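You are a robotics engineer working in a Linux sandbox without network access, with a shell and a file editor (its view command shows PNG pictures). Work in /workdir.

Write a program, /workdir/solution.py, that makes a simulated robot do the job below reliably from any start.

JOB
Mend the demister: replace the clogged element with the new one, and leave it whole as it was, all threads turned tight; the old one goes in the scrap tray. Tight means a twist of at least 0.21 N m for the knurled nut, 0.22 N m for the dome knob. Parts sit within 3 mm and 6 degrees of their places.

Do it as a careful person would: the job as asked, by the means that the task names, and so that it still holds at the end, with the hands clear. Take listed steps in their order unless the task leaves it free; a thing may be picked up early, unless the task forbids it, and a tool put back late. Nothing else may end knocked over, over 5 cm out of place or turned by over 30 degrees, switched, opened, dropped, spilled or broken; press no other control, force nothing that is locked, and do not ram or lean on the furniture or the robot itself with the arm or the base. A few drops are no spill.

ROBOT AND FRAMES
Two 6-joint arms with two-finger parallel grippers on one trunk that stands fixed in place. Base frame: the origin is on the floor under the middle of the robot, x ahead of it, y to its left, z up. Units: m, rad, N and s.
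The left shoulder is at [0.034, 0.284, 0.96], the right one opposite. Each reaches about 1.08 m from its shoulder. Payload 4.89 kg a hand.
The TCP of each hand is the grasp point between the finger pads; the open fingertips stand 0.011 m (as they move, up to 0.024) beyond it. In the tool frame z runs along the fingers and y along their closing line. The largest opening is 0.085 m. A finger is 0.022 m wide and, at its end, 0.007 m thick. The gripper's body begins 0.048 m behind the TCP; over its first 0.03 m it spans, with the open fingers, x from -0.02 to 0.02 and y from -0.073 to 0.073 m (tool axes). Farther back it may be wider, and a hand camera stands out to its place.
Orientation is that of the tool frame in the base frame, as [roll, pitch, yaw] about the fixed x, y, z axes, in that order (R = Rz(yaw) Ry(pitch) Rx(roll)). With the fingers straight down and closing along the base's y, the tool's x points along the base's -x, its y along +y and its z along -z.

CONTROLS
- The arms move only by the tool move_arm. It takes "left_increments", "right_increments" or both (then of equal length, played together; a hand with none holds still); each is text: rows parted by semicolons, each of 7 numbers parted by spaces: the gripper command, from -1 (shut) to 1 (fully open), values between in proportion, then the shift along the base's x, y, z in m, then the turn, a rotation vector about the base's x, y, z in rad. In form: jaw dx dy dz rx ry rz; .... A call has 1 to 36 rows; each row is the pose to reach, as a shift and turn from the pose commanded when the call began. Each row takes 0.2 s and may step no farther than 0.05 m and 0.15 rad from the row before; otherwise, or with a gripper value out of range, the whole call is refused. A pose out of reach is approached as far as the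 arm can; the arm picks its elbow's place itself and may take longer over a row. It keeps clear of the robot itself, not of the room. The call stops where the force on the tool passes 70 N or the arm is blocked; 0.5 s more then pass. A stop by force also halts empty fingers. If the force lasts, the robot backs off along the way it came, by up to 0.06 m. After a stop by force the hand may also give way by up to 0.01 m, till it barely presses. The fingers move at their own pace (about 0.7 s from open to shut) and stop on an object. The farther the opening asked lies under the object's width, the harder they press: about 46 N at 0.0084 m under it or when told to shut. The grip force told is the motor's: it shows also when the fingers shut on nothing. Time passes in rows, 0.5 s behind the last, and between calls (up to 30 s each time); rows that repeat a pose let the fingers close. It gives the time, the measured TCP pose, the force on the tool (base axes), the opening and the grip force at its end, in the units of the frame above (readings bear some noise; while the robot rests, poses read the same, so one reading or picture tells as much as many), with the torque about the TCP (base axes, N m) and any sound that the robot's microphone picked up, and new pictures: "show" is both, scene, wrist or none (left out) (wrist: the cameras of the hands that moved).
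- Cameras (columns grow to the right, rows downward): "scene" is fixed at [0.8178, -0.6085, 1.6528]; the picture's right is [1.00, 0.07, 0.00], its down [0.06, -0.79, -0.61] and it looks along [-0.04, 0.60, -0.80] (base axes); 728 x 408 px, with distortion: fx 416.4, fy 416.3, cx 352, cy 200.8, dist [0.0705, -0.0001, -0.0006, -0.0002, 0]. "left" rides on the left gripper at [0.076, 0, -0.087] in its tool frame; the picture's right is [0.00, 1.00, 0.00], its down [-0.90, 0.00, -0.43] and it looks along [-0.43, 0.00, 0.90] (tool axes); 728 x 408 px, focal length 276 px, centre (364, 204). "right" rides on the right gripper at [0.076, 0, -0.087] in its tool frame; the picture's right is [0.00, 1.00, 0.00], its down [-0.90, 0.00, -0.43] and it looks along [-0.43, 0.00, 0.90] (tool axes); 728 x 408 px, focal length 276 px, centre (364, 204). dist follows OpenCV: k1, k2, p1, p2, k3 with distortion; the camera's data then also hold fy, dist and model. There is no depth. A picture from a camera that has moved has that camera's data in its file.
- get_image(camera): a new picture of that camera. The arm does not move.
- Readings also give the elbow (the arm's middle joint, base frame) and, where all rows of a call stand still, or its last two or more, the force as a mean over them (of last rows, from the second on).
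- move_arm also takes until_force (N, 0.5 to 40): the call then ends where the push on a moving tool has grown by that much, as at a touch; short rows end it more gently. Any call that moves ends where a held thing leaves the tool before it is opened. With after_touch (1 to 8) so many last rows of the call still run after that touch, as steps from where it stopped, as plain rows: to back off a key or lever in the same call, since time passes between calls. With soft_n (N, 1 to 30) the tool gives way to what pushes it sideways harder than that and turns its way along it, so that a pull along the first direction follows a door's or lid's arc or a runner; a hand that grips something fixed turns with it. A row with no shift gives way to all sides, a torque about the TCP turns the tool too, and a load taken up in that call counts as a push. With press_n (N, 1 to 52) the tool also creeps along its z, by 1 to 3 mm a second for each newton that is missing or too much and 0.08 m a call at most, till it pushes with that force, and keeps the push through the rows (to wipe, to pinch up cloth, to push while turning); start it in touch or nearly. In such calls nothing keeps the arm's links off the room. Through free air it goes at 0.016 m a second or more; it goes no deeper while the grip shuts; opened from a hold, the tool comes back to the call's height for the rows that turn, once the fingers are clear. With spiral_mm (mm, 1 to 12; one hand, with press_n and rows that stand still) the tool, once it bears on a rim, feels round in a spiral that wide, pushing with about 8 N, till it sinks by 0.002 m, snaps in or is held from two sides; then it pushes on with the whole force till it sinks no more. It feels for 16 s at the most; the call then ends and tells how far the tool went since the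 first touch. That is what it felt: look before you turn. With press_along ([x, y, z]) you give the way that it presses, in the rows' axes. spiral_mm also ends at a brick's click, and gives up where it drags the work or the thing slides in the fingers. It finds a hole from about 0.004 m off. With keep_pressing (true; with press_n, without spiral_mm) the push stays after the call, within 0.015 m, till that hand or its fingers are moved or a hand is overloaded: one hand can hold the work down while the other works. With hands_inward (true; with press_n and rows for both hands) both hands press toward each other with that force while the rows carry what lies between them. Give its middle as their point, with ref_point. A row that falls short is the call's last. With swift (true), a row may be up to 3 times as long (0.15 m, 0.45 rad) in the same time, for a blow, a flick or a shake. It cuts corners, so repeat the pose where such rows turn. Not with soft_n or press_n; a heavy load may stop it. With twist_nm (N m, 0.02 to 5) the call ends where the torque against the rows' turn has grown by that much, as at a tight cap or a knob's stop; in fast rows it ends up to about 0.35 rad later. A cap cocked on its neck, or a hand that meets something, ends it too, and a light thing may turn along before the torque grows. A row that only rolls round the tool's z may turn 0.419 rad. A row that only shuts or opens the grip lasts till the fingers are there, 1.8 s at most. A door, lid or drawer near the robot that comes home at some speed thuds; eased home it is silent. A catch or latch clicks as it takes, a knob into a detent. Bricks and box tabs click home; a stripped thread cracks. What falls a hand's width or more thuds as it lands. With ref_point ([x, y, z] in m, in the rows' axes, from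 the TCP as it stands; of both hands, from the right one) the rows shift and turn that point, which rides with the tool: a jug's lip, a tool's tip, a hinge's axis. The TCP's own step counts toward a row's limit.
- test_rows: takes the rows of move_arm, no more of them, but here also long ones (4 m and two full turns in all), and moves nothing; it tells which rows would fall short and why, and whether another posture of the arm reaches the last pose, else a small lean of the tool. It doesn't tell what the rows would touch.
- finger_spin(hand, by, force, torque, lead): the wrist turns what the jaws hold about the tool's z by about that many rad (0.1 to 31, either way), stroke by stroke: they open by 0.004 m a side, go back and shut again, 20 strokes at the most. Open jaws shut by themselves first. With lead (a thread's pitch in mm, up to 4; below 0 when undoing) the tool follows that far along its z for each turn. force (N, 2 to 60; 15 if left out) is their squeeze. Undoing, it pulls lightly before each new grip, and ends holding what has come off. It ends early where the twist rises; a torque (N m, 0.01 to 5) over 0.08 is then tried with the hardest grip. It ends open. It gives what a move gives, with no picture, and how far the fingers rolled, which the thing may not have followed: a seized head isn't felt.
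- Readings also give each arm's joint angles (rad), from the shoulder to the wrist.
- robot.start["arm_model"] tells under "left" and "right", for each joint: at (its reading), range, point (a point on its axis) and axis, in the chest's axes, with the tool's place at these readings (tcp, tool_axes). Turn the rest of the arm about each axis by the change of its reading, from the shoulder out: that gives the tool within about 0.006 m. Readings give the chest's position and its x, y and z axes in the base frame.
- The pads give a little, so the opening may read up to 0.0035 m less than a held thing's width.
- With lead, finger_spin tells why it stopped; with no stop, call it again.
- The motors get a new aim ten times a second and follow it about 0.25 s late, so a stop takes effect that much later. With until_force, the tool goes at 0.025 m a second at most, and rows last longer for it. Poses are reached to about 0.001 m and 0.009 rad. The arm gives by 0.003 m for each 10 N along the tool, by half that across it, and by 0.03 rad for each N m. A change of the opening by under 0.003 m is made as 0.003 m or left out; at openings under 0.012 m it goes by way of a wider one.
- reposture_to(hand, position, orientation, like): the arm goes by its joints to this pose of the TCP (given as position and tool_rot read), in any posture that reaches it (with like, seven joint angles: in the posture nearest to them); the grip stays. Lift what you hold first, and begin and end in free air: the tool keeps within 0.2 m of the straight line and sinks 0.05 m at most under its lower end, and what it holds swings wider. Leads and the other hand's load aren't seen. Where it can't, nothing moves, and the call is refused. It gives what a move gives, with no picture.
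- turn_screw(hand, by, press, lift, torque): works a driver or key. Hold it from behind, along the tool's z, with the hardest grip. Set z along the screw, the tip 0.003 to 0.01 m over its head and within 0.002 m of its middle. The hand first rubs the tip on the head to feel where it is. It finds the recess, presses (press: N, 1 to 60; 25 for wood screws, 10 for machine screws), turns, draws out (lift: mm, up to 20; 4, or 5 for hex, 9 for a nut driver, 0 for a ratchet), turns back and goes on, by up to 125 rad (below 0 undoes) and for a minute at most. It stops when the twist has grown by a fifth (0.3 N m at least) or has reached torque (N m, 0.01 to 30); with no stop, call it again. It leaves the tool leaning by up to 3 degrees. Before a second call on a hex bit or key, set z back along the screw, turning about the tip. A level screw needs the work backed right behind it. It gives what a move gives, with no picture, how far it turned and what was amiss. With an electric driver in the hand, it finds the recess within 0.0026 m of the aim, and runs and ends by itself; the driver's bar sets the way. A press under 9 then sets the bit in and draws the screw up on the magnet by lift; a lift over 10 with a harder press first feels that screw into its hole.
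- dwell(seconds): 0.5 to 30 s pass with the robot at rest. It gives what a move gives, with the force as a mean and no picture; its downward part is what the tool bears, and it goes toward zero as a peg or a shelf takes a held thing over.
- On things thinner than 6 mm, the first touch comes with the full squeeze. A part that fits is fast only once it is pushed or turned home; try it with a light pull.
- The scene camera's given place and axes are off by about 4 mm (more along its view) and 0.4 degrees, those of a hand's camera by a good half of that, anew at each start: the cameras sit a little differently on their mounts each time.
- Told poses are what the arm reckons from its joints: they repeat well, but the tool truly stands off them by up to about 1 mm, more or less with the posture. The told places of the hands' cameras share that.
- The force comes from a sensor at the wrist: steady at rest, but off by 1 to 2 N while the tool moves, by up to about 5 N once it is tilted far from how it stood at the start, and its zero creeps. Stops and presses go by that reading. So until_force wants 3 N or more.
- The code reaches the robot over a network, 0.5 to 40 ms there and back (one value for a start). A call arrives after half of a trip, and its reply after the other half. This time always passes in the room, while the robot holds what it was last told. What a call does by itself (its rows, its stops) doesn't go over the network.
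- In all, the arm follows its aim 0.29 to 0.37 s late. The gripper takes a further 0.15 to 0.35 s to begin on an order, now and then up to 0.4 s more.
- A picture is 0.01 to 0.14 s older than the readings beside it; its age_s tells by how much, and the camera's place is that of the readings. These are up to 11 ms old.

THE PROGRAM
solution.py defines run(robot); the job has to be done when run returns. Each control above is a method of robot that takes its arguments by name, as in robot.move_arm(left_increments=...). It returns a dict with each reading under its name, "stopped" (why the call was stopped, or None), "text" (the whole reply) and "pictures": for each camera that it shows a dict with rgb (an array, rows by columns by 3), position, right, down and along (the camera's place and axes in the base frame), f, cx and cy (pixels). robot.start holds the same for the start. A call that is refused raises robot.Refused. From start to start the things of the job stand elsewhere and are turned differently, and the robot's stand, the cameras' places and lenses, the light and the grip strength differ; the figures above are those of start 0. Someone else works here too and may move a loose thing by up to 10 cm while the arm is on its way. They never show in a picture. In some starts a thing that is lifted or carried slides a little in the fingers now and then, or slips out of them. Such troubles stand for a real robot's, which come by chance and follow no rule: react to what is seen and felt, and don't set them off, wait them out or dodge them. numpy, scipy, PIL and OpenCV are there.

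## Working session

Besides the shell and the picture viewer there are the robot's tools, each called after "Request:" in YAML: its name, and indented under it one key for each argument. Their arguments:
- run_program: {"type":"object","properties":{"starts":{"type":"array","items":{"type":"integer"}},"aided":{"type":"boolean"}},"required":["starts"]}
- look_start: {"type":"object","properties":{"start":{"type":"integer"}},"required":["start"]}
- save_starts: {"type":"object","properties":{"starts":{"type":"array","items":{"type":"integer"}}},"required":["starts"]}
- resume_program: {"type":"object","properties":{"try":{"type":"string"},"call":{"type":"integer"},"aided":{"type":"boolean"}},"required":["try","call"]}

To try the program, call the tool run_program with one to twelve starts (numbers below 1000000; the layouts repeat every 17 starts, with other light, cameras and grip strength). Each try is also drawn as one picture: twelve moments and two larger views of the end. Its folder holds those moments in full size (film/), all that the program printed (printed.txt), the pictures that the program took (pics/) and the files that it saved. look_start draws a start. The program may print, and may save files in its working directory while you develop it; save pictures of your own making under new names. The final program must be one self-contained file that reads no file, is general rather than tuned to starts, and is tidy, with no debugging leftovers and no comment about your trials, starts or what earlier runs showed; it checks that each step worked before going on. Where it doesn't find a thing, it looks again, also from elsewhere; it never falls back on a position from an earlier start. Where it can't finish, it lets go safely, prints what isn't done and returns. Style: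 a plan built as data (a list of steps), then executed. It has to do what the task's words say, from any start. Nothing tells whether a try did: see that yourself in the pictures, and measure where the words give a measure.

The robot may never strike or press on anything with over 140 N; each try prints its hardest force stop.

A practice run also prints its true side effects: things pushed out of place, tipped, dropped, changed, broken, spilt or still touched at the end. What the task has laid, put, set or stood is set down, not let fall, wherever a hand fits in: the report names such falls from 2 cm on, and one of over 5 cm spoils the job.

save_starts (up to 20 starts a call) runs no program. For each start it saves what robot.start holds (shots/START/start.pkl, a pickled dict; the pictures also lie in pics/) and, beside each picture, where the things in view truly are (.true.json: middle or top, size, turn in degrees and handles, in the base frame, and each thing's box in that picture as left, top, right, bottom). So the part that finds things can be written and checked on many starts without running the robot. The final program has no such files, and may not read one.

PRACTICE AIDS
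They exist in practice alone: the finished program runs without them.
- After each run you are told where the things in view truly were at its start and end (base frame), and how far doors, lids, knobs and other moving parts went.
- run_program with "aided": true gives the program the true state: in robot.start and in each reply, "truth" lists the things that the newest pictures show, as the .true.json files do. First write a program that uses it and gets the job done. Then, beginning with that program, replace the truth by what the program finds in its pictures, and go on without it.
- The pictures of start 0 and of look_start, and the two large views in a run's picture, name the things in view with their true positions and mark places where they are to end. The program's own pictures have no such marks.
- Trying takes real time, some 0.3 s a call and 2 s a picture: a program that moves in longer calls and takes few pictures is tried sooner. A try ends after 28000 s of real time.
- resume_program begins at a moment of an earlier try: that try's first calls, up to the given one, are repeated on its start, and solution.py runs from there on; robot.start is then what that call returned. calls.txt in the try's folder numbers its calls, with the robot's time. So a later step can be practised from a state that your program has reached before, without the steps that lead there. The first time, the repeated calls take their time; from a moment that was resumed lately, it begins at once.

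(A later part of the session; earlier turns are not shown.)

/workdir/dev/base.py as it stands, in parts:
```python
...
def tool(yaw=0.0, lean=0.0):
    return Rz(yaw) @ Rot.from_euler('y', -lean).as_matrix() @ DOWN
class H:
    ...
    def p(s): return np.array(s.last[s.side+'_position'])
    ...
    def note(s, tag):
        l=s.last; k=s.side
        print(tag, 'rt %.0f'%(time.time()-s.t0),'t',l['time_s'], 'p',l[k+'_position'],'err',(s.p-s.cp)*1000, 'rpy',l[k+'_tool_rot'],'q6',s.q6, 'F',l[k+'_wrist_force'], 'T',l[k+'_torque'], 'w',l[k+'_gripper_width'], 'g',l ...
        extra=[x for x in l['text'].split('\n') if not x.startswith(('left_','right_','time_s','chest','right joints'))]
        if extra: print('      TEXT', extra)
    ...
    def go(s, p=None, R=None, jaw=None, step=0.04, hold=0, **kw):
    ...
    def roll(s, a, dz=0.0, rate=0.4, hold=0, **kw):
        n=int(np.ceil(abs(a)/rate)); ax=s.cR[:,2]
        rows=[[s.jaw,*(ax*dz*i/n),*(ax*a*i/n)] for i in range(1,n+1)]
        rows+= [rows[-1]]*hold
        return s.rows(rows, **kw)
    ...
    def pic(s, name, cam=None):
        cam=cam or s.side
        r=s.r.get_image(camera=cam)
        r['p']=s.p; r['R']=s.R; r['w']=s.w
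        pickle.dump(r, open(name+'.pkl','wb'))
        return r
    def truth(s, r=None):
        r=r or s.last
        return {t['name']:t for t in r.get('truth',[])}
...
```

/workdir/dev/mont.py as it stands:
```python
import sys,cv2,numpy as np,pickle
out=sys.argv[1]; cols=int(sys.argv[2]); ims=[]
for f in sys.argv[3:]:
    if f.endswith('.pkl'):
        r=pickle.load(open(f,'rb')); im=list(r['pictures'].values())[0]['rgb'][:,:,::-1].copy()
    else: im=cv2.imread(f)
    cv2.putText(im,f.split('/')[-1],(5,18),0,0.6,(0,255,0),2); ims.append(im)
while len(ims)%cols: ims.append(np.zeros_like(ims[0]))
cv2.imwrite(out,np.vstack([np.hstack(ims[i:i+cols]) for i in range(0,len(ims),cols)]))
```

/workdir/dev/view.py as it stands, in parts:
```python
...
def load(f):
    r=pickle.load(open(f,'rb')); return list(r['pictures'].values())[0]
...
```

```bash
cd /workdir; cut -c1-210 runs/005_start2/printed.txt | head -130; R=runs/005_start2; python3 dev/mont.py pics/m.png 2 $R/n1.pkl $R/p1.pkl $R/p3.pkl $R/p5.pkl $R/p7.pkl $R/p9.pkl;  python3 dev/mont.py pics/m2.png 2 $R/q0.pkl $R/q1.pkl $R/q2.pkl $R/q2s.pkl $R/q4.pkl $R/q4s.pkl
```

```text
low rt 13 t 262.2 p [0.6195, -0.0305, 0.7801] err [-0.5 -0.5  0.1] rpy [3.142, 0.002, -3.135] q6 0.403 F [0.3, 0.1, 0.8] T [0.0, 0.05, 0.01] w 0.0348 g 34.4
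touch rt 15 t 263.9 p [0.6195, -0.0305, 0.7678] err [0. 0. 0.] rpy [-3.14, 0.002, -3.135] q6 0.405 F [0.4, 0.0, 1.0] T [0.02, 0.04, 0.0] w 0.0348 g 34.5
      TEXT ["stopped in row 6 (right hand): the force on the tool changed by as much as was asked; the commanded pose now lies on the row's line, as far along as the tool got"]
up rt 18 t 267.2 p [0.6195, -0.0301, 0.9382] err [0.  0.4 0.4] rpy [3.142, 0.002, -3.135] q6 0.405 F [0.7, 0.3, -0.1] T [-0.04, 0.11, -0.01] w 0.0548 g 0.1
dwell rt 19 t 268.2 p [0.6195, -0.0301, 0.938] err [0.  0.4 0.2] rpy [-3.14, 0.002, -3.135] q6 0.405 F [0.6, 0.4, 0.0] T [-0.05, 0.09, -0.01] w 0.0548 g 0.1
at neck rt 21 t 271.1 p [0.7642, -0.0852, 0.8738] err [ 0.5 -0.4 -0.2] rpy [3.137, -0.004, 3.14] q6 0.271 F [0.6, 0.2, 0.3] T [-0.04, 0.08, 0.01] w 0.0548 g 0.1
grip rt 24 t 273.2 p [0.7641, -0.0853, 0.8739] err [ 0.4 -0.5 -0.1] rpy [3.137, -0.004, 3.14] q6 0.271 F [0.8, 0.4, 0.0] T [-0.05, 0.11, 0.02] w 0.0384 g 35.0
low rt 32 t 278.6 p [0.8604, -0.3, 0.8547] err [ 0.4  0.  -0.3] rpy [3.137, -0.004, 3.14] q6 -0.017 F [0.3, 0.3, -2.6] T [-0.05, 0.06, 0.0] w 0.0384 g 34.7
touch rt 34 t 280.2 p [0.8605, -0.3, 0.846] err [0. 0. 0.] rpy [3.137, -0.004, 3.14] q6 -0.017 F [0.3, 0.4, -1.8] T [-0.07, 0.04, 0.0] w 0.0384 g 34.7
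      TEXT ["stopped in row 5 (right hand): the force on the tool changed by as much as was asked; the commanded pose now lies on the row's line, as far along as the tool got"]
above nut rt 39 t 285.6 p [0.7632, -0.085, 0.9297] err [-0.5 -0.2 -0.3] rpy [3.14, 0.0, 3.14] q6 0.272 F [0.6, 0.2, 0.5] T [-0.02, 0.09, 0.0] w 0.0424 g 0.1
rolled rt 40 t 287.7 p [0.7632, -0.0851, 0.9296] err [-0.5 -0.3 -0.4] rpy [-3.14, 0.002, 0.507] q6 2.904 F [0.6, 0.0, 0.1] T [-0.01, 0.09, -0.01] w 0.0424 g 0.1
at nut rt 42 t 289.4 p [0.7632, -0.0852, 0.8524] err [-0.5 -0.4 -0.6] rpy [-3.14, 0.002, 0.509] q6 2.902 F [0.8, 0.0, 0.4] T [-0.01, 0.12, 0.01] w 0.0424 g 0.1
grip rt 45 t 290.7 p [0.7631, -0.0849, 0.8527] err [-0.6 -0.1 -0.3] rpy [-3.14, 0.002, 0.509] q6 2.902 F [0.1, 1.8, 0.6] T [-0.03, 0.15, 0.01] w 0.028 g 34.7
  break rt 48 t 291.8 p [0.7631, -0.0849, 0.8527] err [-0.6 -0.1 -0.3] rpy [-3.14, 0.002, 0.537] q6 2.875 F [0.7, 1.0, 0.0] T [-0.08, 0.12, -0.36] w 0.028 g 35.0
  break rt 51 t 292.8 p [0.7631, -0.0849, 0.8527] err [-0.6 -0.1 -0.3] rpy [-3.14, 0.002, 0.577] q6 2.836 F [0.6, 0.8, 0.3] T [-0.06, 0.1, -0.4] w 0.028 g 34.3
  break rt 53 t 293.9 p [0.7631, -0.0849, 0.8527] err [-0.6 -0.1 -0.3] rpy [-3.14, 0.002, 0.619] q6 2.794 F [0.7, 0.3, -0.1] T [-0.02, 0.1, -0.36] w 0.028 g 35.0
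  break rt 56 t 294.9 p [0.7631, -0.0849, 0.8527] err [-0.6 -0.1 -0.3] rpy [-3.142, 0.002, 0.658] q6 2.756 F [0.8, -0.4, 0.4] T [0.06, 0.11, -0.36] w 0.028 g 35.2
  break rt 58 t 296.0 p [0.7631, -0.0849, 0.8527] err [-0.6 -0.1 -0.3] rpy [3.141, 0.001, 0.698] q6 2.714 F [0.5, 0.1, 0.4] T [0.0, 0.09, -0.33] w 0.028 g 34.8
  break rt 61 t 297.1 p [0.7632, -0.0849, 0.8527] err [-0.5 -0.1 -0.3] rpy [-3.142, 0.002, 0.74] q6 2.672 F [0.5, 0.4, 0.6] T [-0.03, 0.09, -0.27] w 0.028 g 34.8
  break rt 64 t 298.1 p [0.7632, -0.0849, 0.8527] err [-0.5 -0.1 -0.3] rpy [-3.141, 0.002, 0.787] q6 2.627 F [0.9, 0.2, 0.2] T [-0.02, 0.13, -0.24] w 0.028 g 34.7
  break rt 66 t 299.2 p [0.7632, -0.0849, 0.8527] err [-0.5 -0.1 -0.3] rpy [-3.141, 0.002, 0.824] q6 2.59 F [0.2, 0.6, 0.6] T [-0.08, 0.02, -0.18] w 0.028 g 34.6
stroke 0 rt 77 t 302.9 p [0.7629, -0.0845, 0.8539] err [-0.8     0.3     0.0278] rpy [-3.141, 0.002, 0.028] q6 -2.897 F [-0.2, -0.1, 0.5] T [-0.01, 0.06, -0.01] w 0.028 g 34.4
pull rt 78 t 304.4 p [0.7629, -0.0845, 0.8539] err [-0.8     0.3    -1.9722] rpy [-3.141, 0.002, 0.026] q6 -2.896 F [0.5, 0.2, -4.9] T [0.01, 0.05, -0.02] w 0.028 g 35.0
     knurled nut [0.764, -0.085, 0.835] -75.0 0 [0.827, 0.842]
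open rt 82 t 306.6 p [0.763, -0.0845, 0.854] err [-0.7     0.3     0.1278] rpy [-3.141, 0.002, 0.026] q6 -2.896 F [0.3, -0.1, 0.4] T [0.0, 0.03, 0.01] w 0.0404 g 0.0
back rt 85 t 310.2 p [0.7634, -0.085, 0.8535] err [-0.3    -0.2    -0.3722] rpy [3.14, 0.004, 0.508] q6 2.906 F [-0.2, 0.7, -0.1] T [-0.11, -0.04, 0.01] w 0.0404 g 0.0
grip rt 87 t 311.7 p [0.7632, -0.0846, 0.8537] err [-0.5     0.2    -0.1722] rpy [-3.141, 0.002, 0.508] q6 2.906 F [-0.9, 2.1, 0.0] T [0.01, 0.03, -0.01] w 0.028 g 34.9
stroke 1 rt 98 t 315.6 p [0.7631, -0.0846, 0.8547] err [-0.6     0.2    -0.0953] rpy [3.142, 0.002, 0.028] q6 -2.897 F [0.1, -0.4, 0.2] T [0.03, 0.02, 0.0] w 0.028 g 35.3
pull rt 99 t 317.0 p [0.7631, -0.0846, 0.8547] err [-0.6     0.2    -2.0953] rpy [3.142, 0.002, 0.028] q6 -2.897 F [0.3, 0.3, -2.7] T [-0.04, 0.05, 0.02] w 0.028 g 34.4
     knurled nut [0.764, -0.085, 0.836] -103.0 0 [0.828, 0.843]
open rt 103 t 319.0 p [0.7631, -0.0846, 0.8547] err [-0.6     0.2    -0.0953] rpy [3.142, 0.002, 0.028] q6 -2.897 F [0.3, 0.0, 0.1] T [0.0, 0.04, 0.0] w 0.0404 g 0.0
back rt 106 t 322.7 p [0.7633, -0.0848, 0.8543] err [-0.4     0.     -0.4953] rpy [-3.136, 0.005, 0.511] q6 2.902 F [0.6, 0.2, -0.1] T [-0.04, 0.09, 0.0] w 0.0404 g 0.1
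grip rt 108 t 324.1 p [0.7633, -0.0847, 0.8544] err [-0.4     0.1    -0.3953] rpy [-3.136, 0.005, 0.511] q6 2.901 F [0.6, 0.5, 0.2] T [-0.02, 0.07, 0.01] w 0.0284 g 34.8
stroke 2 rt 115 t 328.0 p [0.7633, -0.0848, 0.8557] err [-0.4     0.     -0.0184] rpy [-3.136, 0.005, 0.032] q6 -2.902 F [0.9, 0.4, 0.2] T [-0.1, 0.12, -0.02] w 0.0284 g 34.6
pull rt 117 t 329.4 p [0.7633, -0.0848, 0.8557] err [-0.4     0.     -2.0184] rpy [-3.136, 0.006, 0.03] q6 -2.902 F [0.9, 0.6, -5.3] T [-0.07, 0.09, 0.02] w 0.0284 g 34.3
     knurled nut [0.764, -0.085, 0.837] -131.0 0 [0.829, 0.844]
open rt 121 t 331.6 p [0.7633, -0.0848, 0.8557] err [-0.4     0.     -0.0184] rpy [-3.136, 0.004, 0.032] q6 -2.902 F [0.6, 0.4, 0.3] T [-0.07, 0.08, -0.01] w 0.0404 g 0.1
back rt 124 t 335.3 p [0.7634, -0.0849, 0.8553] err [-0.3    -0.1    -0.4184] rpy [-3.135, 0.004, 0.508] q6 2.904 F [0.3, 0.0, 0.0] T [-0.02, 0.04, -0.01] w 0.0404 g 0.0
grip rt 126 t 336.6 p [0.7633, -0.0847, 0.8555] err [-0.4     0.1    -0.2184] rpy [3.14, 0.0, 0.508] q6 2.906 F [0.0, 0.6, 0.2] T [-0.01, 0.09, -0.01] w 0.0284 g 34.6
stroke 3 rt 132 t 340.4 p [0.7634, -0.0846, 0.8566] err [-0.3     0.2    -0.0416] rpy [3.141, 0.003, 0.028] q6 -2.897 F [0.1, 0.2, 0.5] T [-0.05, 0.01, 0.0] w 0.0284 g 34.9
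pull rt 134 t 341.9 p [0.7634, -0.0846, 0.8566] err [-0.3     0.2    -2.0416] rpy [3.141, 0.003, 0.028] q6 -2.897 F [0.0, 0.5, -2.7] T [-0.09, 0.0, 0.02] w 0.0284 g 34.6
     knurled nut [0.764, -0.085, 0.838] -158.0 0 [0.831, 0.846]
open rt 138 t 344.0 p [0.7634, -0.0846, 0.8567] err [-0.3     0.2     0.0584] rpy [3.14, 0.003, 0.026] q6 -2.897 F [0.1, 0.1, 0.1] T [-0.03, 0.01, 0.0] w 0.0408 g 0.0
back rt 142 t 347.7 p [0.7635, -0.0847, 0.856] err [-0.2     0.1    -0.6416] rpy [-3.138, 0.005, 0.508] q6 2.904 F [0.8, 0.1, 0.4] T [-0.03, 0.13, -0.01] w 0.0408 g 0.1
grip rt 143 t 349.0 p [0.7635, -0.0847, 0.8561] err [-0.2     0.1    -0.5416] rpy [-3.138, 0.005, 0.508] q6 2.904 F [0.8, 1.0, 0.8] T [-0.08, 0.15, -0.02] w 0.0288 g 34.9
stroke 4 rt 149 t 352.8 p [0.7635, -0.0847, 0.8573] err [-0.2     0.1    -0.2647] rpy [-3.138, 0.005, 0.026] q6 -2.897 F [1.0, -0.3, 0.0] T [0.03, 0.16, -0.01] w 0.0288 g 35.4
pull rt 151 t 354.3 p [0.7635, -0.0847, 0.8573] err [-0.2     0.1    -2.2647] rpy [-3.138, 0.005, 0.026] q6 -2.897 F [1.0, 0.1, -5.6] T [-0.01, 0.12, 0.03] w 0.0288 g 34.7
     knurled nut [0.764, -0.085, 0.839] 174.0 0 [0.832, 0.847]
open rt 154 t 356.4 p [0.7635, -0.0847, 0.8573] err [-0.2     0.1    -0.2647] rpy [-3.138, 0.005, 0.026] q6 -2.897 F [0.8, 0.0, -0.2] T [-0.02, 0.12, 0.0] w 0.0396 g 0.0
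back rt 158 t 360.1 p [0.7636, -0.0849, 0.8568] err [-0.1    -0.1    -0.7647] rpy [-3.136, 0.003, 0.506] q6 2.904 F [0.5, 0.0, 0.2] T [-0.01, 0.08, 0.0] w 0.0396 g 0.0
grip rt 160 t 361.4 p [0.7634, -0.0846, 0.857] err [-0.3     0.2    -0.5647] rpy [3.14, 0.002, 0.508] q6 2.906 F [0.5, 0.5, 0.6] T [0.08, 0.16, -0.01] w 0.0288 g 34.7
stroke 5 rt 166 t 365.2 p [0.7633, -0.0847, 0.8582] err [-0.4     0.1    -0.2878] rpy [3.14, 0.001, 0.026] q6 -2.894 F [0.6, 0.4, 0.4] T [-0.08, 0.09, -0.01] w 0.0288 g 34.9
pull rt 168 t 366.7 p [0.7633, -0.0847, 0.8583] err [-0.4     0.1    -2.1878] rpy [3.14, 0.001, 0.024] q6 -2.894 F [0.3, 0.8, -5.4] T [-0.09, 0.04, 0.01] w 0.0288 g 34.9
     knurled nut [0.764, -0.085, 0.84] 146.0 0 [0.833, 0.848]
open rt 172 t 368.9 p [0.7633, -0.0847, 0.8583] err [-0.4     0.1    -0.1878] rpy [3.14, 0.001, 0.024] q6 -2.894 F [0.5, 0.7, 0.2] T [-0.11, 0.07, -0.01] w 0.04 g 0.1
back rt 175 t 372.5 p [0.7635, -0.0848, 0.8583] err [-0.2     0.     -0.1878] rpy [-3.138, 0.003, 0.511] q6 2.901 F [0.9, 0.5, 0.0] T [-0.08, 0.12, -0.01] w 0.04 g 0.0
grip rt 177 t 374.0 p [0.7635, -0.0847, 0.8584] err [-0.2     0.1    -0.0878] rpy [-3.138, 0.003, 0.511] q6 2.901 F [0.5, 1.0, 0.3] T [-0.09, 0.09, -0.02] w 0.0288 g 35.0
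stroke 6 rt 182 t 377.9 p [0.7637, -0.0845, 0.8589] err [ 0.     0.3   -0.511] rpy [-3.14, 0.005, 0.03] q6 -2.899 F [0.4, 0.3, 0.7] T [-0.05, 0.04, 0.0] w 0.0288 g 34.8
pull rt 185 t 379.3 p [0.7637, -0.0847, 0.8608] err [ 0.     0.1   -0.611] rpy [-3.14, 0.005, 0.028] q6 -2.897 F [0.4, 0.5, -0.7] T [-0.09, 0.07, 0.0] w 0.0288 g 35.6
     knurled nut [0.764, -0.085, 0.843] 118.0 0 [0.835, 0.85]
nut off rt 189 t 381.4 p [0.7632, -0.0849, 0.9308] err [-0.5   -0.1   -0.611] rpy [-3.14, 0.005, 0.028] q6 -2.897 F [0.8, 0.6, -0.4] T [-0.09, 0.1, -0.01] w 0.0288 g 35.1
     knurled nut [0.763, -0.085, 0.913] 118.0 0 [0.905, 0.92]
     knurled nut [0.764, -0.085, 0.913] -41.0 0 [0.905, 0.92]
low rt 201 t 386.9 p [0.6601, 0.0397, 0.775] err [ 0.1 -0.3  0. ] rpy [-3.141, 0.005, 3.141] q6 0.475 F [0.2, 0.2, 0.3] T [-0.05, 0.03, 0.01] w 0.028 g 35.0
touch rt 203 t 388.4 p [0.6602, 0.0402, 0.7674] err [0. 0. 0.] rpy [-3.14, 0.003, 3.141] q6 0.476 F [0.9, 0.4, 1.3] T [-0.08, 0.15, -0.01] w 0.028 g 34.6
      TEXT ["stopped in row 4 (right hand): the force on the tool changed by as much as was asked; the commanded pose now lies on the row's line, as far along as the tool got"]
     knurled nut [0.661, 0.04, 0.747] -74.0 0 [0.74, 0.755]
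     knurled nut [0.661, 0.04, 0.747] -74.0 0 [0.74, 0.755]
at plate rt 219 t 400.8 p [0.7638, -0.0848, 0.8406] err [ 0.1  0.  -0.4] rpy [-3.14, 0.0, 3.136] q6 0.278 F [0.6, 0.0, 0.6] T [-0.02, 0.08, 0.0] w 0.0424 g 0.1
grip rt 222 t 402.6 p [0.7639, -0.0848, 0.8408] err [ 0.2  0.  -0.2] rpy [-3.14, 0.0, 3.136] q6 0.278 F [0.6, 0.1, 0.7] T [-0.03, 0.09, 0.0] w 0.024 g 34.9
     clamp plate [0.764, -0.085, 0.819] -45.0 0 [0.812, 0.826]
plate off rt 228 t 405.2 p [0.7634, -0.0847, 0.9259] err [-0.3  0.1 -0.1] rpy [-3.14, 0.0, 3.136] q6 0.278 F [0.8, 0.6, 0.1] T [-0.1, 0.13, -0.02] w 0.024 g 34.2
     clamp plate [0.763, -0.085, 0.904] -45.0 0 [0.897, 0.911]
low rt 234 t 408.2 p [0.7402, 0.0604, 0.7801] err [0.2 0.4 0.1] rpy [-3.14, 0.0, 3.136] q6 0.459 F [0.6, 0.5, 0.2] T [-0.07, 0.09, -0.01] w 0.024 g 34.5
touch rt 237 t 409.9 p [0.7402, 0.0601, 0.7688] err [0. 0. 0.] rpy [-3.14, 0.0, 3.136] q6 0.459 F [0.4, 0.4, 1.5] T [-0.08, 0.08, 0.0] w 0.024 g 34.7
      TEXT ["stopped in row 6 (right hand): the force on the tool changed by as much as was asked; the commanded pose now lies on the row's line, as far along as the tool got"]
     clamp plate [0.74, 0.06, 0.747] -45.0 0 [0.74, 0.754]
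     clamp plate [0.74, 0.06, 0.747] -45.0 0 [0.74, 0.754]
flipped rt 253 t 422.9 p [0.7134, -0.0845, 0.9499] err [-0.3  0.3 -0.1] rpy [3.14, 0.002, 0.009] q6 -2.859 F [0.4, 0.2, 0.3] T [-0.04, 0.07, -0.01] w 0.0848 g 0.1
leaning rt 254 t 424.2 p [0.7134, -0.0956, 0.9178] err [-0.3 14.2 37.8] rpy [-3.107, -0.274, 0.187] q6 -3.06 F [1.6, 0.9, 0.2] T [-0.15, 0.21, -0.02] w 0.0848 g 0.1
      TEXT ['right hand out of reach, approached as far as the arm can: row 3 (row 3: joint 6 at its end (1 is at the shoulder); short by 0.004 m and 0.035 rad)']
at element rt 261 t 428.5 p [0.7632, -0.0699, 0.8379] err [-0.5 14.9 37.9] rpy [-3.107, -0.272, 0.187] q6 -3.044 F [1.5, 0.9, -0.1] T [-0.14, 0.2, -0.02] w 0.0848 g 0.0
grip rt 265 t 430.6 p [0.7661, -0.0842, 0.8387] err [ 2.4  0.6 38.7] rpy [-3.14, -0.273, 0.188] q6 -3.054 F [3.9, -35.2, 3.8] T [-0.77, 0.18, 0.03] w 0.0076 g 34.9
     clogged element [0.764, -0.085, 0.79] -45.0 0 [0.768, 0.812]
lift rt 267 t 431.8 p [0.7661, -0.0842, 0.8387] err [0. 0. 0.] rpy [-3.141, -0.273, 0.19] q6 -3.056 F [3.2, -0.7, 0.9] T [-0.31, 0.22, -0.05] w 0.0076 g 34.6
      TEXT ["stopped in row 2 (right hand): the force on the tool changed by as much as was asked; the commanded pose now lies on the row's line, as far along as the tool got"]
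     clogged element [0.764, -0.085, 0.79] -45.0 0 [0.768, 0.812]
lift rt 270 t 433.2 p [0.7653, -0.0841, 0.8432] err [0. 0. 0.] rpy [3.134, -0.262, 0.19] q6 -3.053 F [6.0, 0.8, -6.5] T [0.24, 0.0, 0.03] w 0.0076 g 35.1
      TEXT ['stops so far: 1, the hardest at 70 N', 'stopped in row 4 (right hand): the force on the tool passed its limit at 70 N (the readings are from after the stop); the commanded pose is now the measured 
     clogged element [0.764, -0.085, 0.79] -45.0 0 [0.768, 0.812]
     clogged element [0.764, -0.085, 0.79] -45.0 0 [0.768, 0.812]
```

View /workdir/pics/m.png

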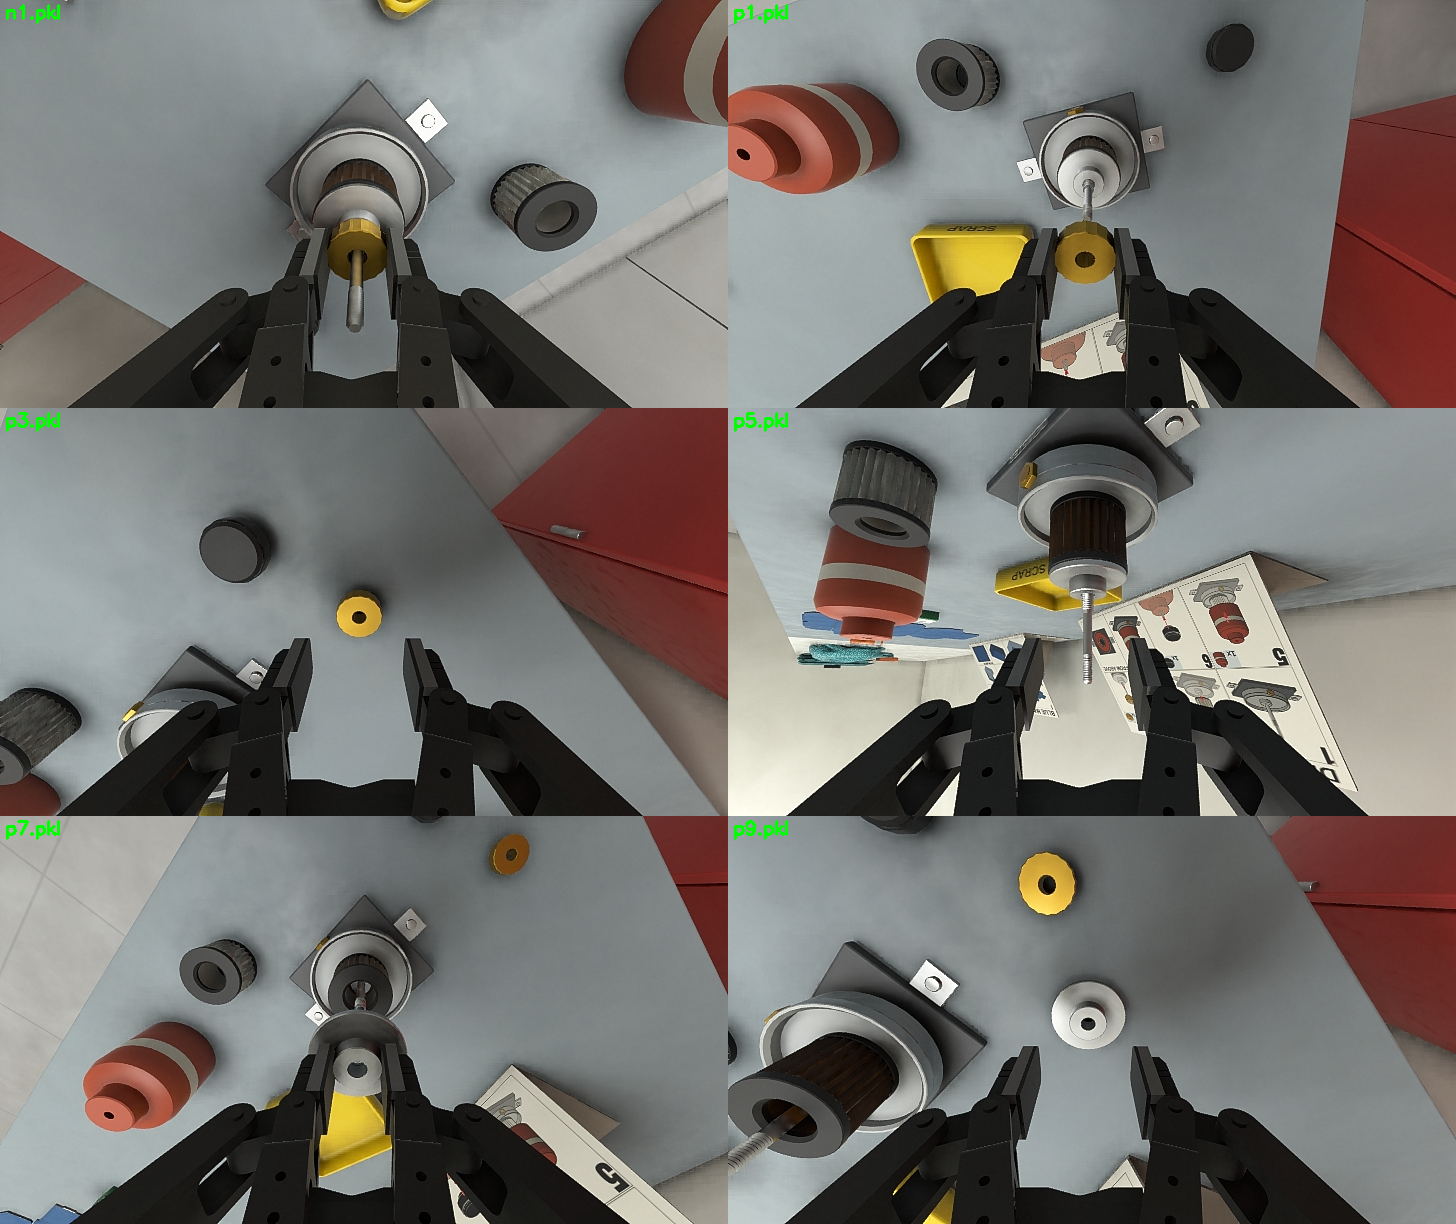

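View /workdir/pics/m2.png

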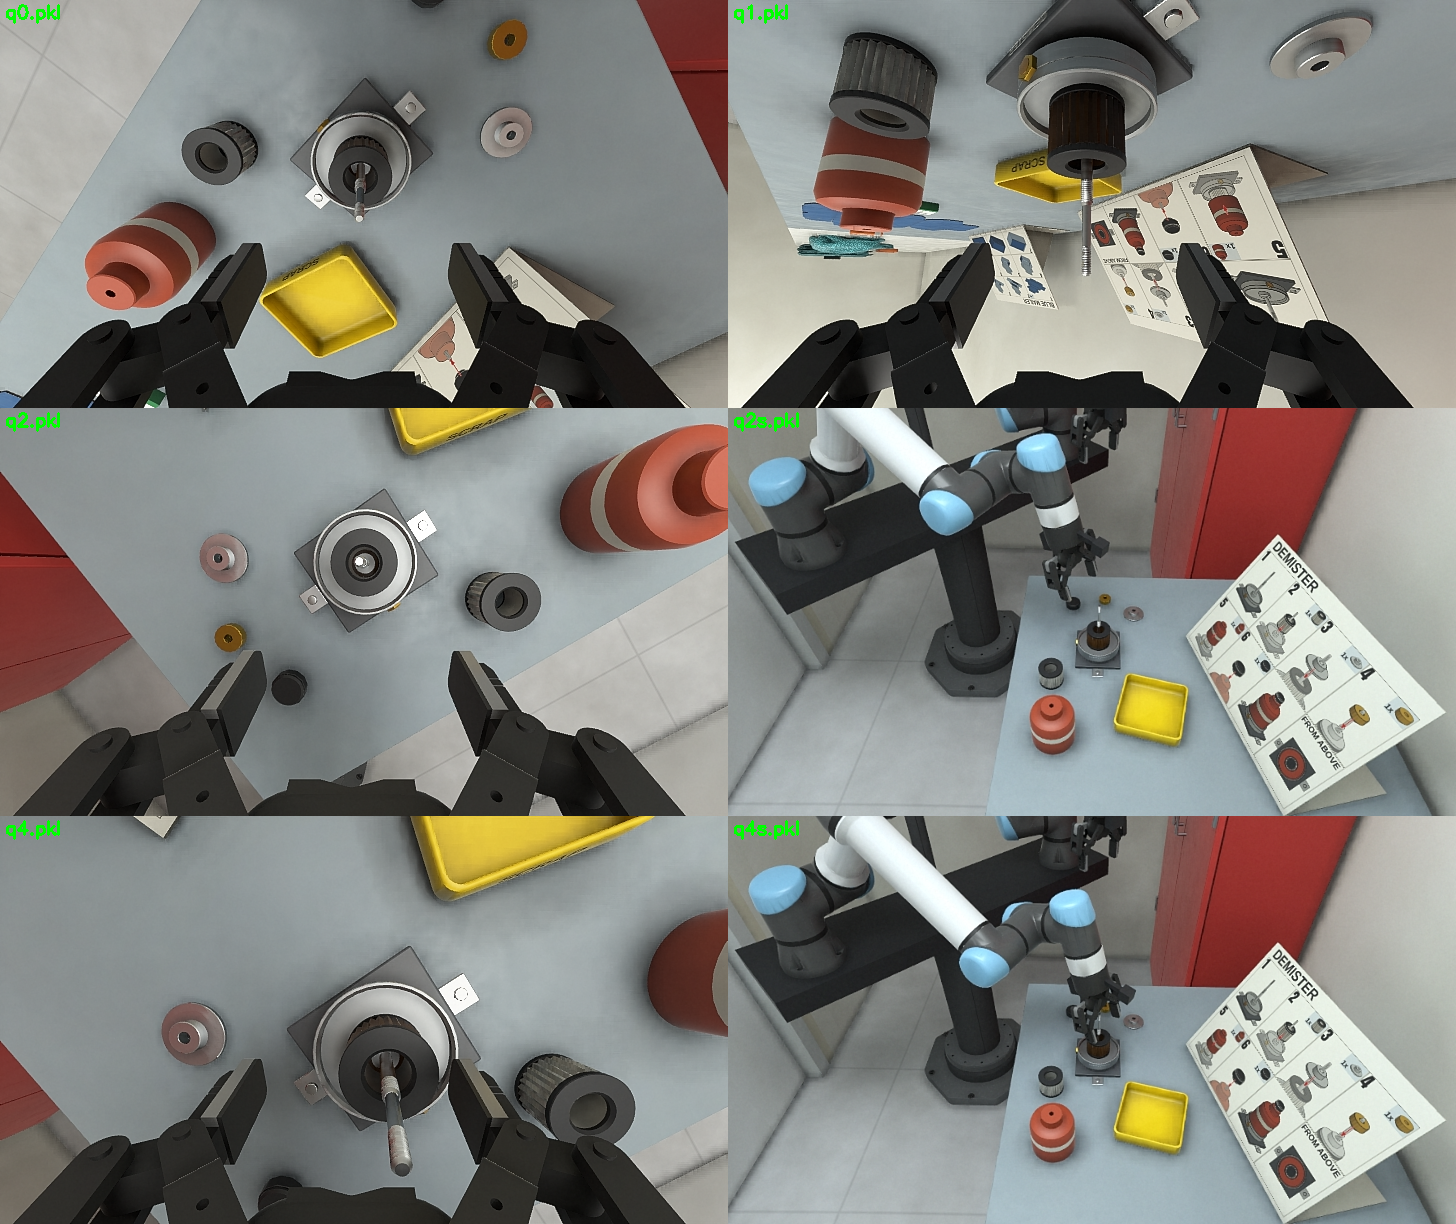

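```bash
cd /workdir; python3 -c "
import pickle
for s in range(17):
    d=pickle.load(open(f'shots/{s}/start.pkl','rb'))
    print(s,[(c,p['f'],p['cx'],p['cy'],p.get('model'),p.get('dist'),p['rgb'].shape) for c,p in d['pictures'].items() if c!='left'], d['right_tool_rot'], d['right_joint angles'])
"
cat > dev/e3.py <<'EOF'
def run(robot):
    h=H(robot); L=H(robot,'left')
    T=h.truth(robot.start)
    D=np.array(T['dome knob']['centre'][:2])
    b=np.array([0.06,0.42]); d=L.p[:2]-b; d=d/np.linalg.norm(d)
    L.go([*(b+0.37*d),1.2]); L.note('left')
    d=D-[0.06,-0.42]; phi=np.arctan2(d[1],d[0]); u=d/np.linalg.norm(d); v=np.array([-u[1],u[0]])
    h.go([*(D-0.08*u),1.10],tool(phi),hold=1); h.note('o0'); h.pic('o0'); h.pic('s0','scene')
    h.go([*(D-0.03*u+0.05*v),1.08],tool(phi+1.3),hold=1); h.note('o1'); h.pic('o1')
    h.go([*(D+0.0*u-0.15*v),1.08],tool(phi-1.2),hold=1); h.note('o2'); h.pic('o2')
    h.go([*D,0.93],tool(phi-2.2),hold=2); h.note('k0'); h.pic('k0')
    h.roll(-2.1,hold=1); h.note('k1'); h.pic('k1')
    h.roll(-2.1,hold=1); h.note('k2'); h.pic('k2')
    h.go([*(D-0.04*u),0.93],tool(phi+np.pi-0.4,-0.6),hold=2); h.note('k3'); h.pic('k3')
    h.go([*(D-0.04*u),0.95],tool(phi+1.0,0),hold=0)
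    h.go([*(D-0.04*u),0.92],tool(phi,0.65),hold=2); h.note('k4'); h.pic('k4')
EOF
cat dev/base.py dev/e3.py > solution.py
```

```text
0 [('scene', 416.4, 352.0, 200.8, 'radial', array([ 0.0705, -0.0001, -0.0006, -0.0002,  0.    ]), (408, 728, 3)), ('right', 275.8, 364.0, 204.0, None, None, (408, 728, 3))] [3.14, 0.001, -3.141] [-0.127, 0.005, 0.0, 1.73, 1.737, 1.569, -0.127]
1 [('scene', 460.7, 352.0, 200.8, 'radial', array([ 0.0705, -0.0001, -0.0006, -0.0002,  0.    ]), (408, 728, 3)), ('right', 275.8, 364.0, 204.0, None, None, (408, 728, 3))] [3.141, 0.0, 3.141] [-0.244, -0.183, 0.0, 1.689, 1.506, 1.571, -0.244]
2 [('scene', 472.1, 352.0, 200.8, 'radial', array([ 0.0705, -0.0001, -0.0006, -0.0002,  0.    ]), (408, 728, 3)), ('right', 275.8, 364.0, 204.0, None, None, (408, 728, 3))] [-3.142, 0.0, 3.141] [-0.267, 0.072, 0.0, 1.492, 1.564, 1.571, -0.267]
3 [('scene', 417.0, 352.0, 200.8, 'radial', array([ 0.0705, -0.0001, -0.0006, -0.0002,  0.    ]), (408, 728, 3)), ('right', 275.8, 364.0, 204.0, None, None, (408, 728, 3))] [-3.139, 0.0, -3.14] [-0.171, 0.154, 0.0, 1.503, 1.656, 1.573, -0.173]
4 [('scene', 457.0, 352.0, 200.8, 'radial', array([ 0.0705, -0.0001, -0.0006, -0.0002,  0.    ]), (408, 728, 3)), ('right', 275.8, 364.0, 204.0, None, None, (408, 728, 3))] [3.141, 0.0, 3.141] [-0.089, -0.122, 0.0, 1.754, 1.632, 1.571, -0.089]
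5 [('scene', 546.1, 352.0, 200.8, 'radial', array([ 0.0705, -0.0001, -0.0006, -0.0002,  0.    ]), (408, 728, 3)), ('right', 275.8, 364.0, 204.0, None, None, (408, 728, 3))] [-3.142, 0.0, -3.141] [-0.197, 0.059, 0.0, 1.562, 1.621, 1.571, -0.197]
6 [('scene', 546.1, 352.0, 200.8, 'radial', array([ 0.0705, -0.0001, -0.0006, -0.0002,  0.    ]), (408, 728, 3)), ('right', 275.8, 364.0, 204.0, None, None, (408, 728, 3))] [-3.138, 0.0, 3.141] [-0.298, -0.049, 0.0, 1.607, 1.562, 1.573, -0.298]
7 [('scene', 515.2, 352.0, 200.8, 'radial', array([ 0.0705, -0.0001, -0.0006, -0.0002,  0.    ]), (408, 728, 3)), ('right', 275.8, 364.0, 204.0, None, None, (408, 728, 3))] [-3.141, 0.0, -3.141] [-0.166, -0.014, 0.0, 1.538, 1.524, 1.571, -0.166]
8 [('scene', 440.6, 352.0, 200.8, 'radial', array([ 0.0705, -0.0001, -0.0006, -0.0002,  0.    ]), (408, 728, 3)), ('right', 275.8, 364.0, 204.0, None, None, (408, 728, 3))] [-3.14, 0.002, 3.14] [0.077, -0.079, 0.0, 1.822, 1.745, 1.573, 0.08]
9 [('scene', 546.1, 352.0, 200.8, 'radial', array([ 0.0705, -0.0001, -0.0006, -0.0002,  0.    ]), (408, 728, 3)), ('right', 275.8, 364.0, 204.0, None, None, (408, 728, 3))] [-3.142, 0.0, -3.14] [-0.272, -0.037, 0.0, 1.63, 1.593, 1.571, -0.274]
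10 [('scene', 546.1, 352.0, 200.8, 'radial', array([ 0.0705, -0.0001, -0.0006, -0.0002,  0.    ]), (408, 728, 3)), ('right', 275.8, 364.0, 204.0, None, None, (408, 728, 3))] [3.142, 0.0, -3.141] [-0.157, 0.056, 0.0, 1.445, 1.501, 1.571, -0.157]
11 [('scene', 476.1, 352.0, 200.8, 'radial', array([ 0.0705, -0.0001, -0.0006, -0.0002,  0.    ]), (408, 728, 3)), ('right', 275.8, 364.0, 204.0, None, None, (408, 728, 3))] [-3.141, 0.0, -3.141] [-0.356, 0.037, 0.0, 1.698, 1.735, 1.571, -0.356]
12 [('scene', 546.1, 352.0, 200.8, 'radial', array([ 0.0705, -0.0001, -0.0006, -0.0002,  0.    ]), (408, 728, 3)), ('right', 275.8, 364.0, 204.0, None, None, (408, 728, 3))] [-3.141, 0.0, 3.141] [-0.15, 0.031, 0.0, 1.536, 1.567, 1.571, -0.15]
13 [('scene', 546.1, 352.0, 200.8, 'radial', array([ 0.0705, -0.0001, -0.0006, -0.0002,  0.    ]), (408, 728, 3)), ('right', 275.8, 364.0, 204.0, None, None, (408, 728, 3))] [-3.141, 0.0, -3.141] [-0.173, 0.133, 0.0, 1.445, 1.578, 1.571, -0.173]
14 [('scene', 546.1, 352.0, 200.8, 'radial', array([ 0.0705, -0.0001, -0.0006, -0.0002,  0.    ]), (408, 728, 3)), ('right', 275.8, 364.0, 204.0, None, None, (408, 728, 3))] [3.14, 0.0, 3.14] [-0.075, -0.23, 0.0, 1.791, 1.56, 1.569, -0.073]
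15 [('scene', 546.1, 352.0, 200.8, 'radial', array([ 0.0705, -0.0001, -0.0006, -0.0002,  0.    ]), (408, 728, 3)), ('right', 275.8, 364.0, 204.0, None, None, (408, 728, 3))] [-3.142, 0.002, 3.141] [-0.414, 0.037, 0.0, 1.614, 1.651, 1.569, -0.414]
16 [('scene', 472.0, 352.0, 200.8, 'radial', array([ 0.0705, -0.0001, -0.0006, -0.0002,  0.    ]), (408, 728, 3)), ('right', 275.8, 364.0, 204.0, None, None, (408, 728, 3))] [3.14, 0.002, 3.141] [-0.136, -0.086, 0.0, 1.662, 1.576, 1.569, -0.136]
```

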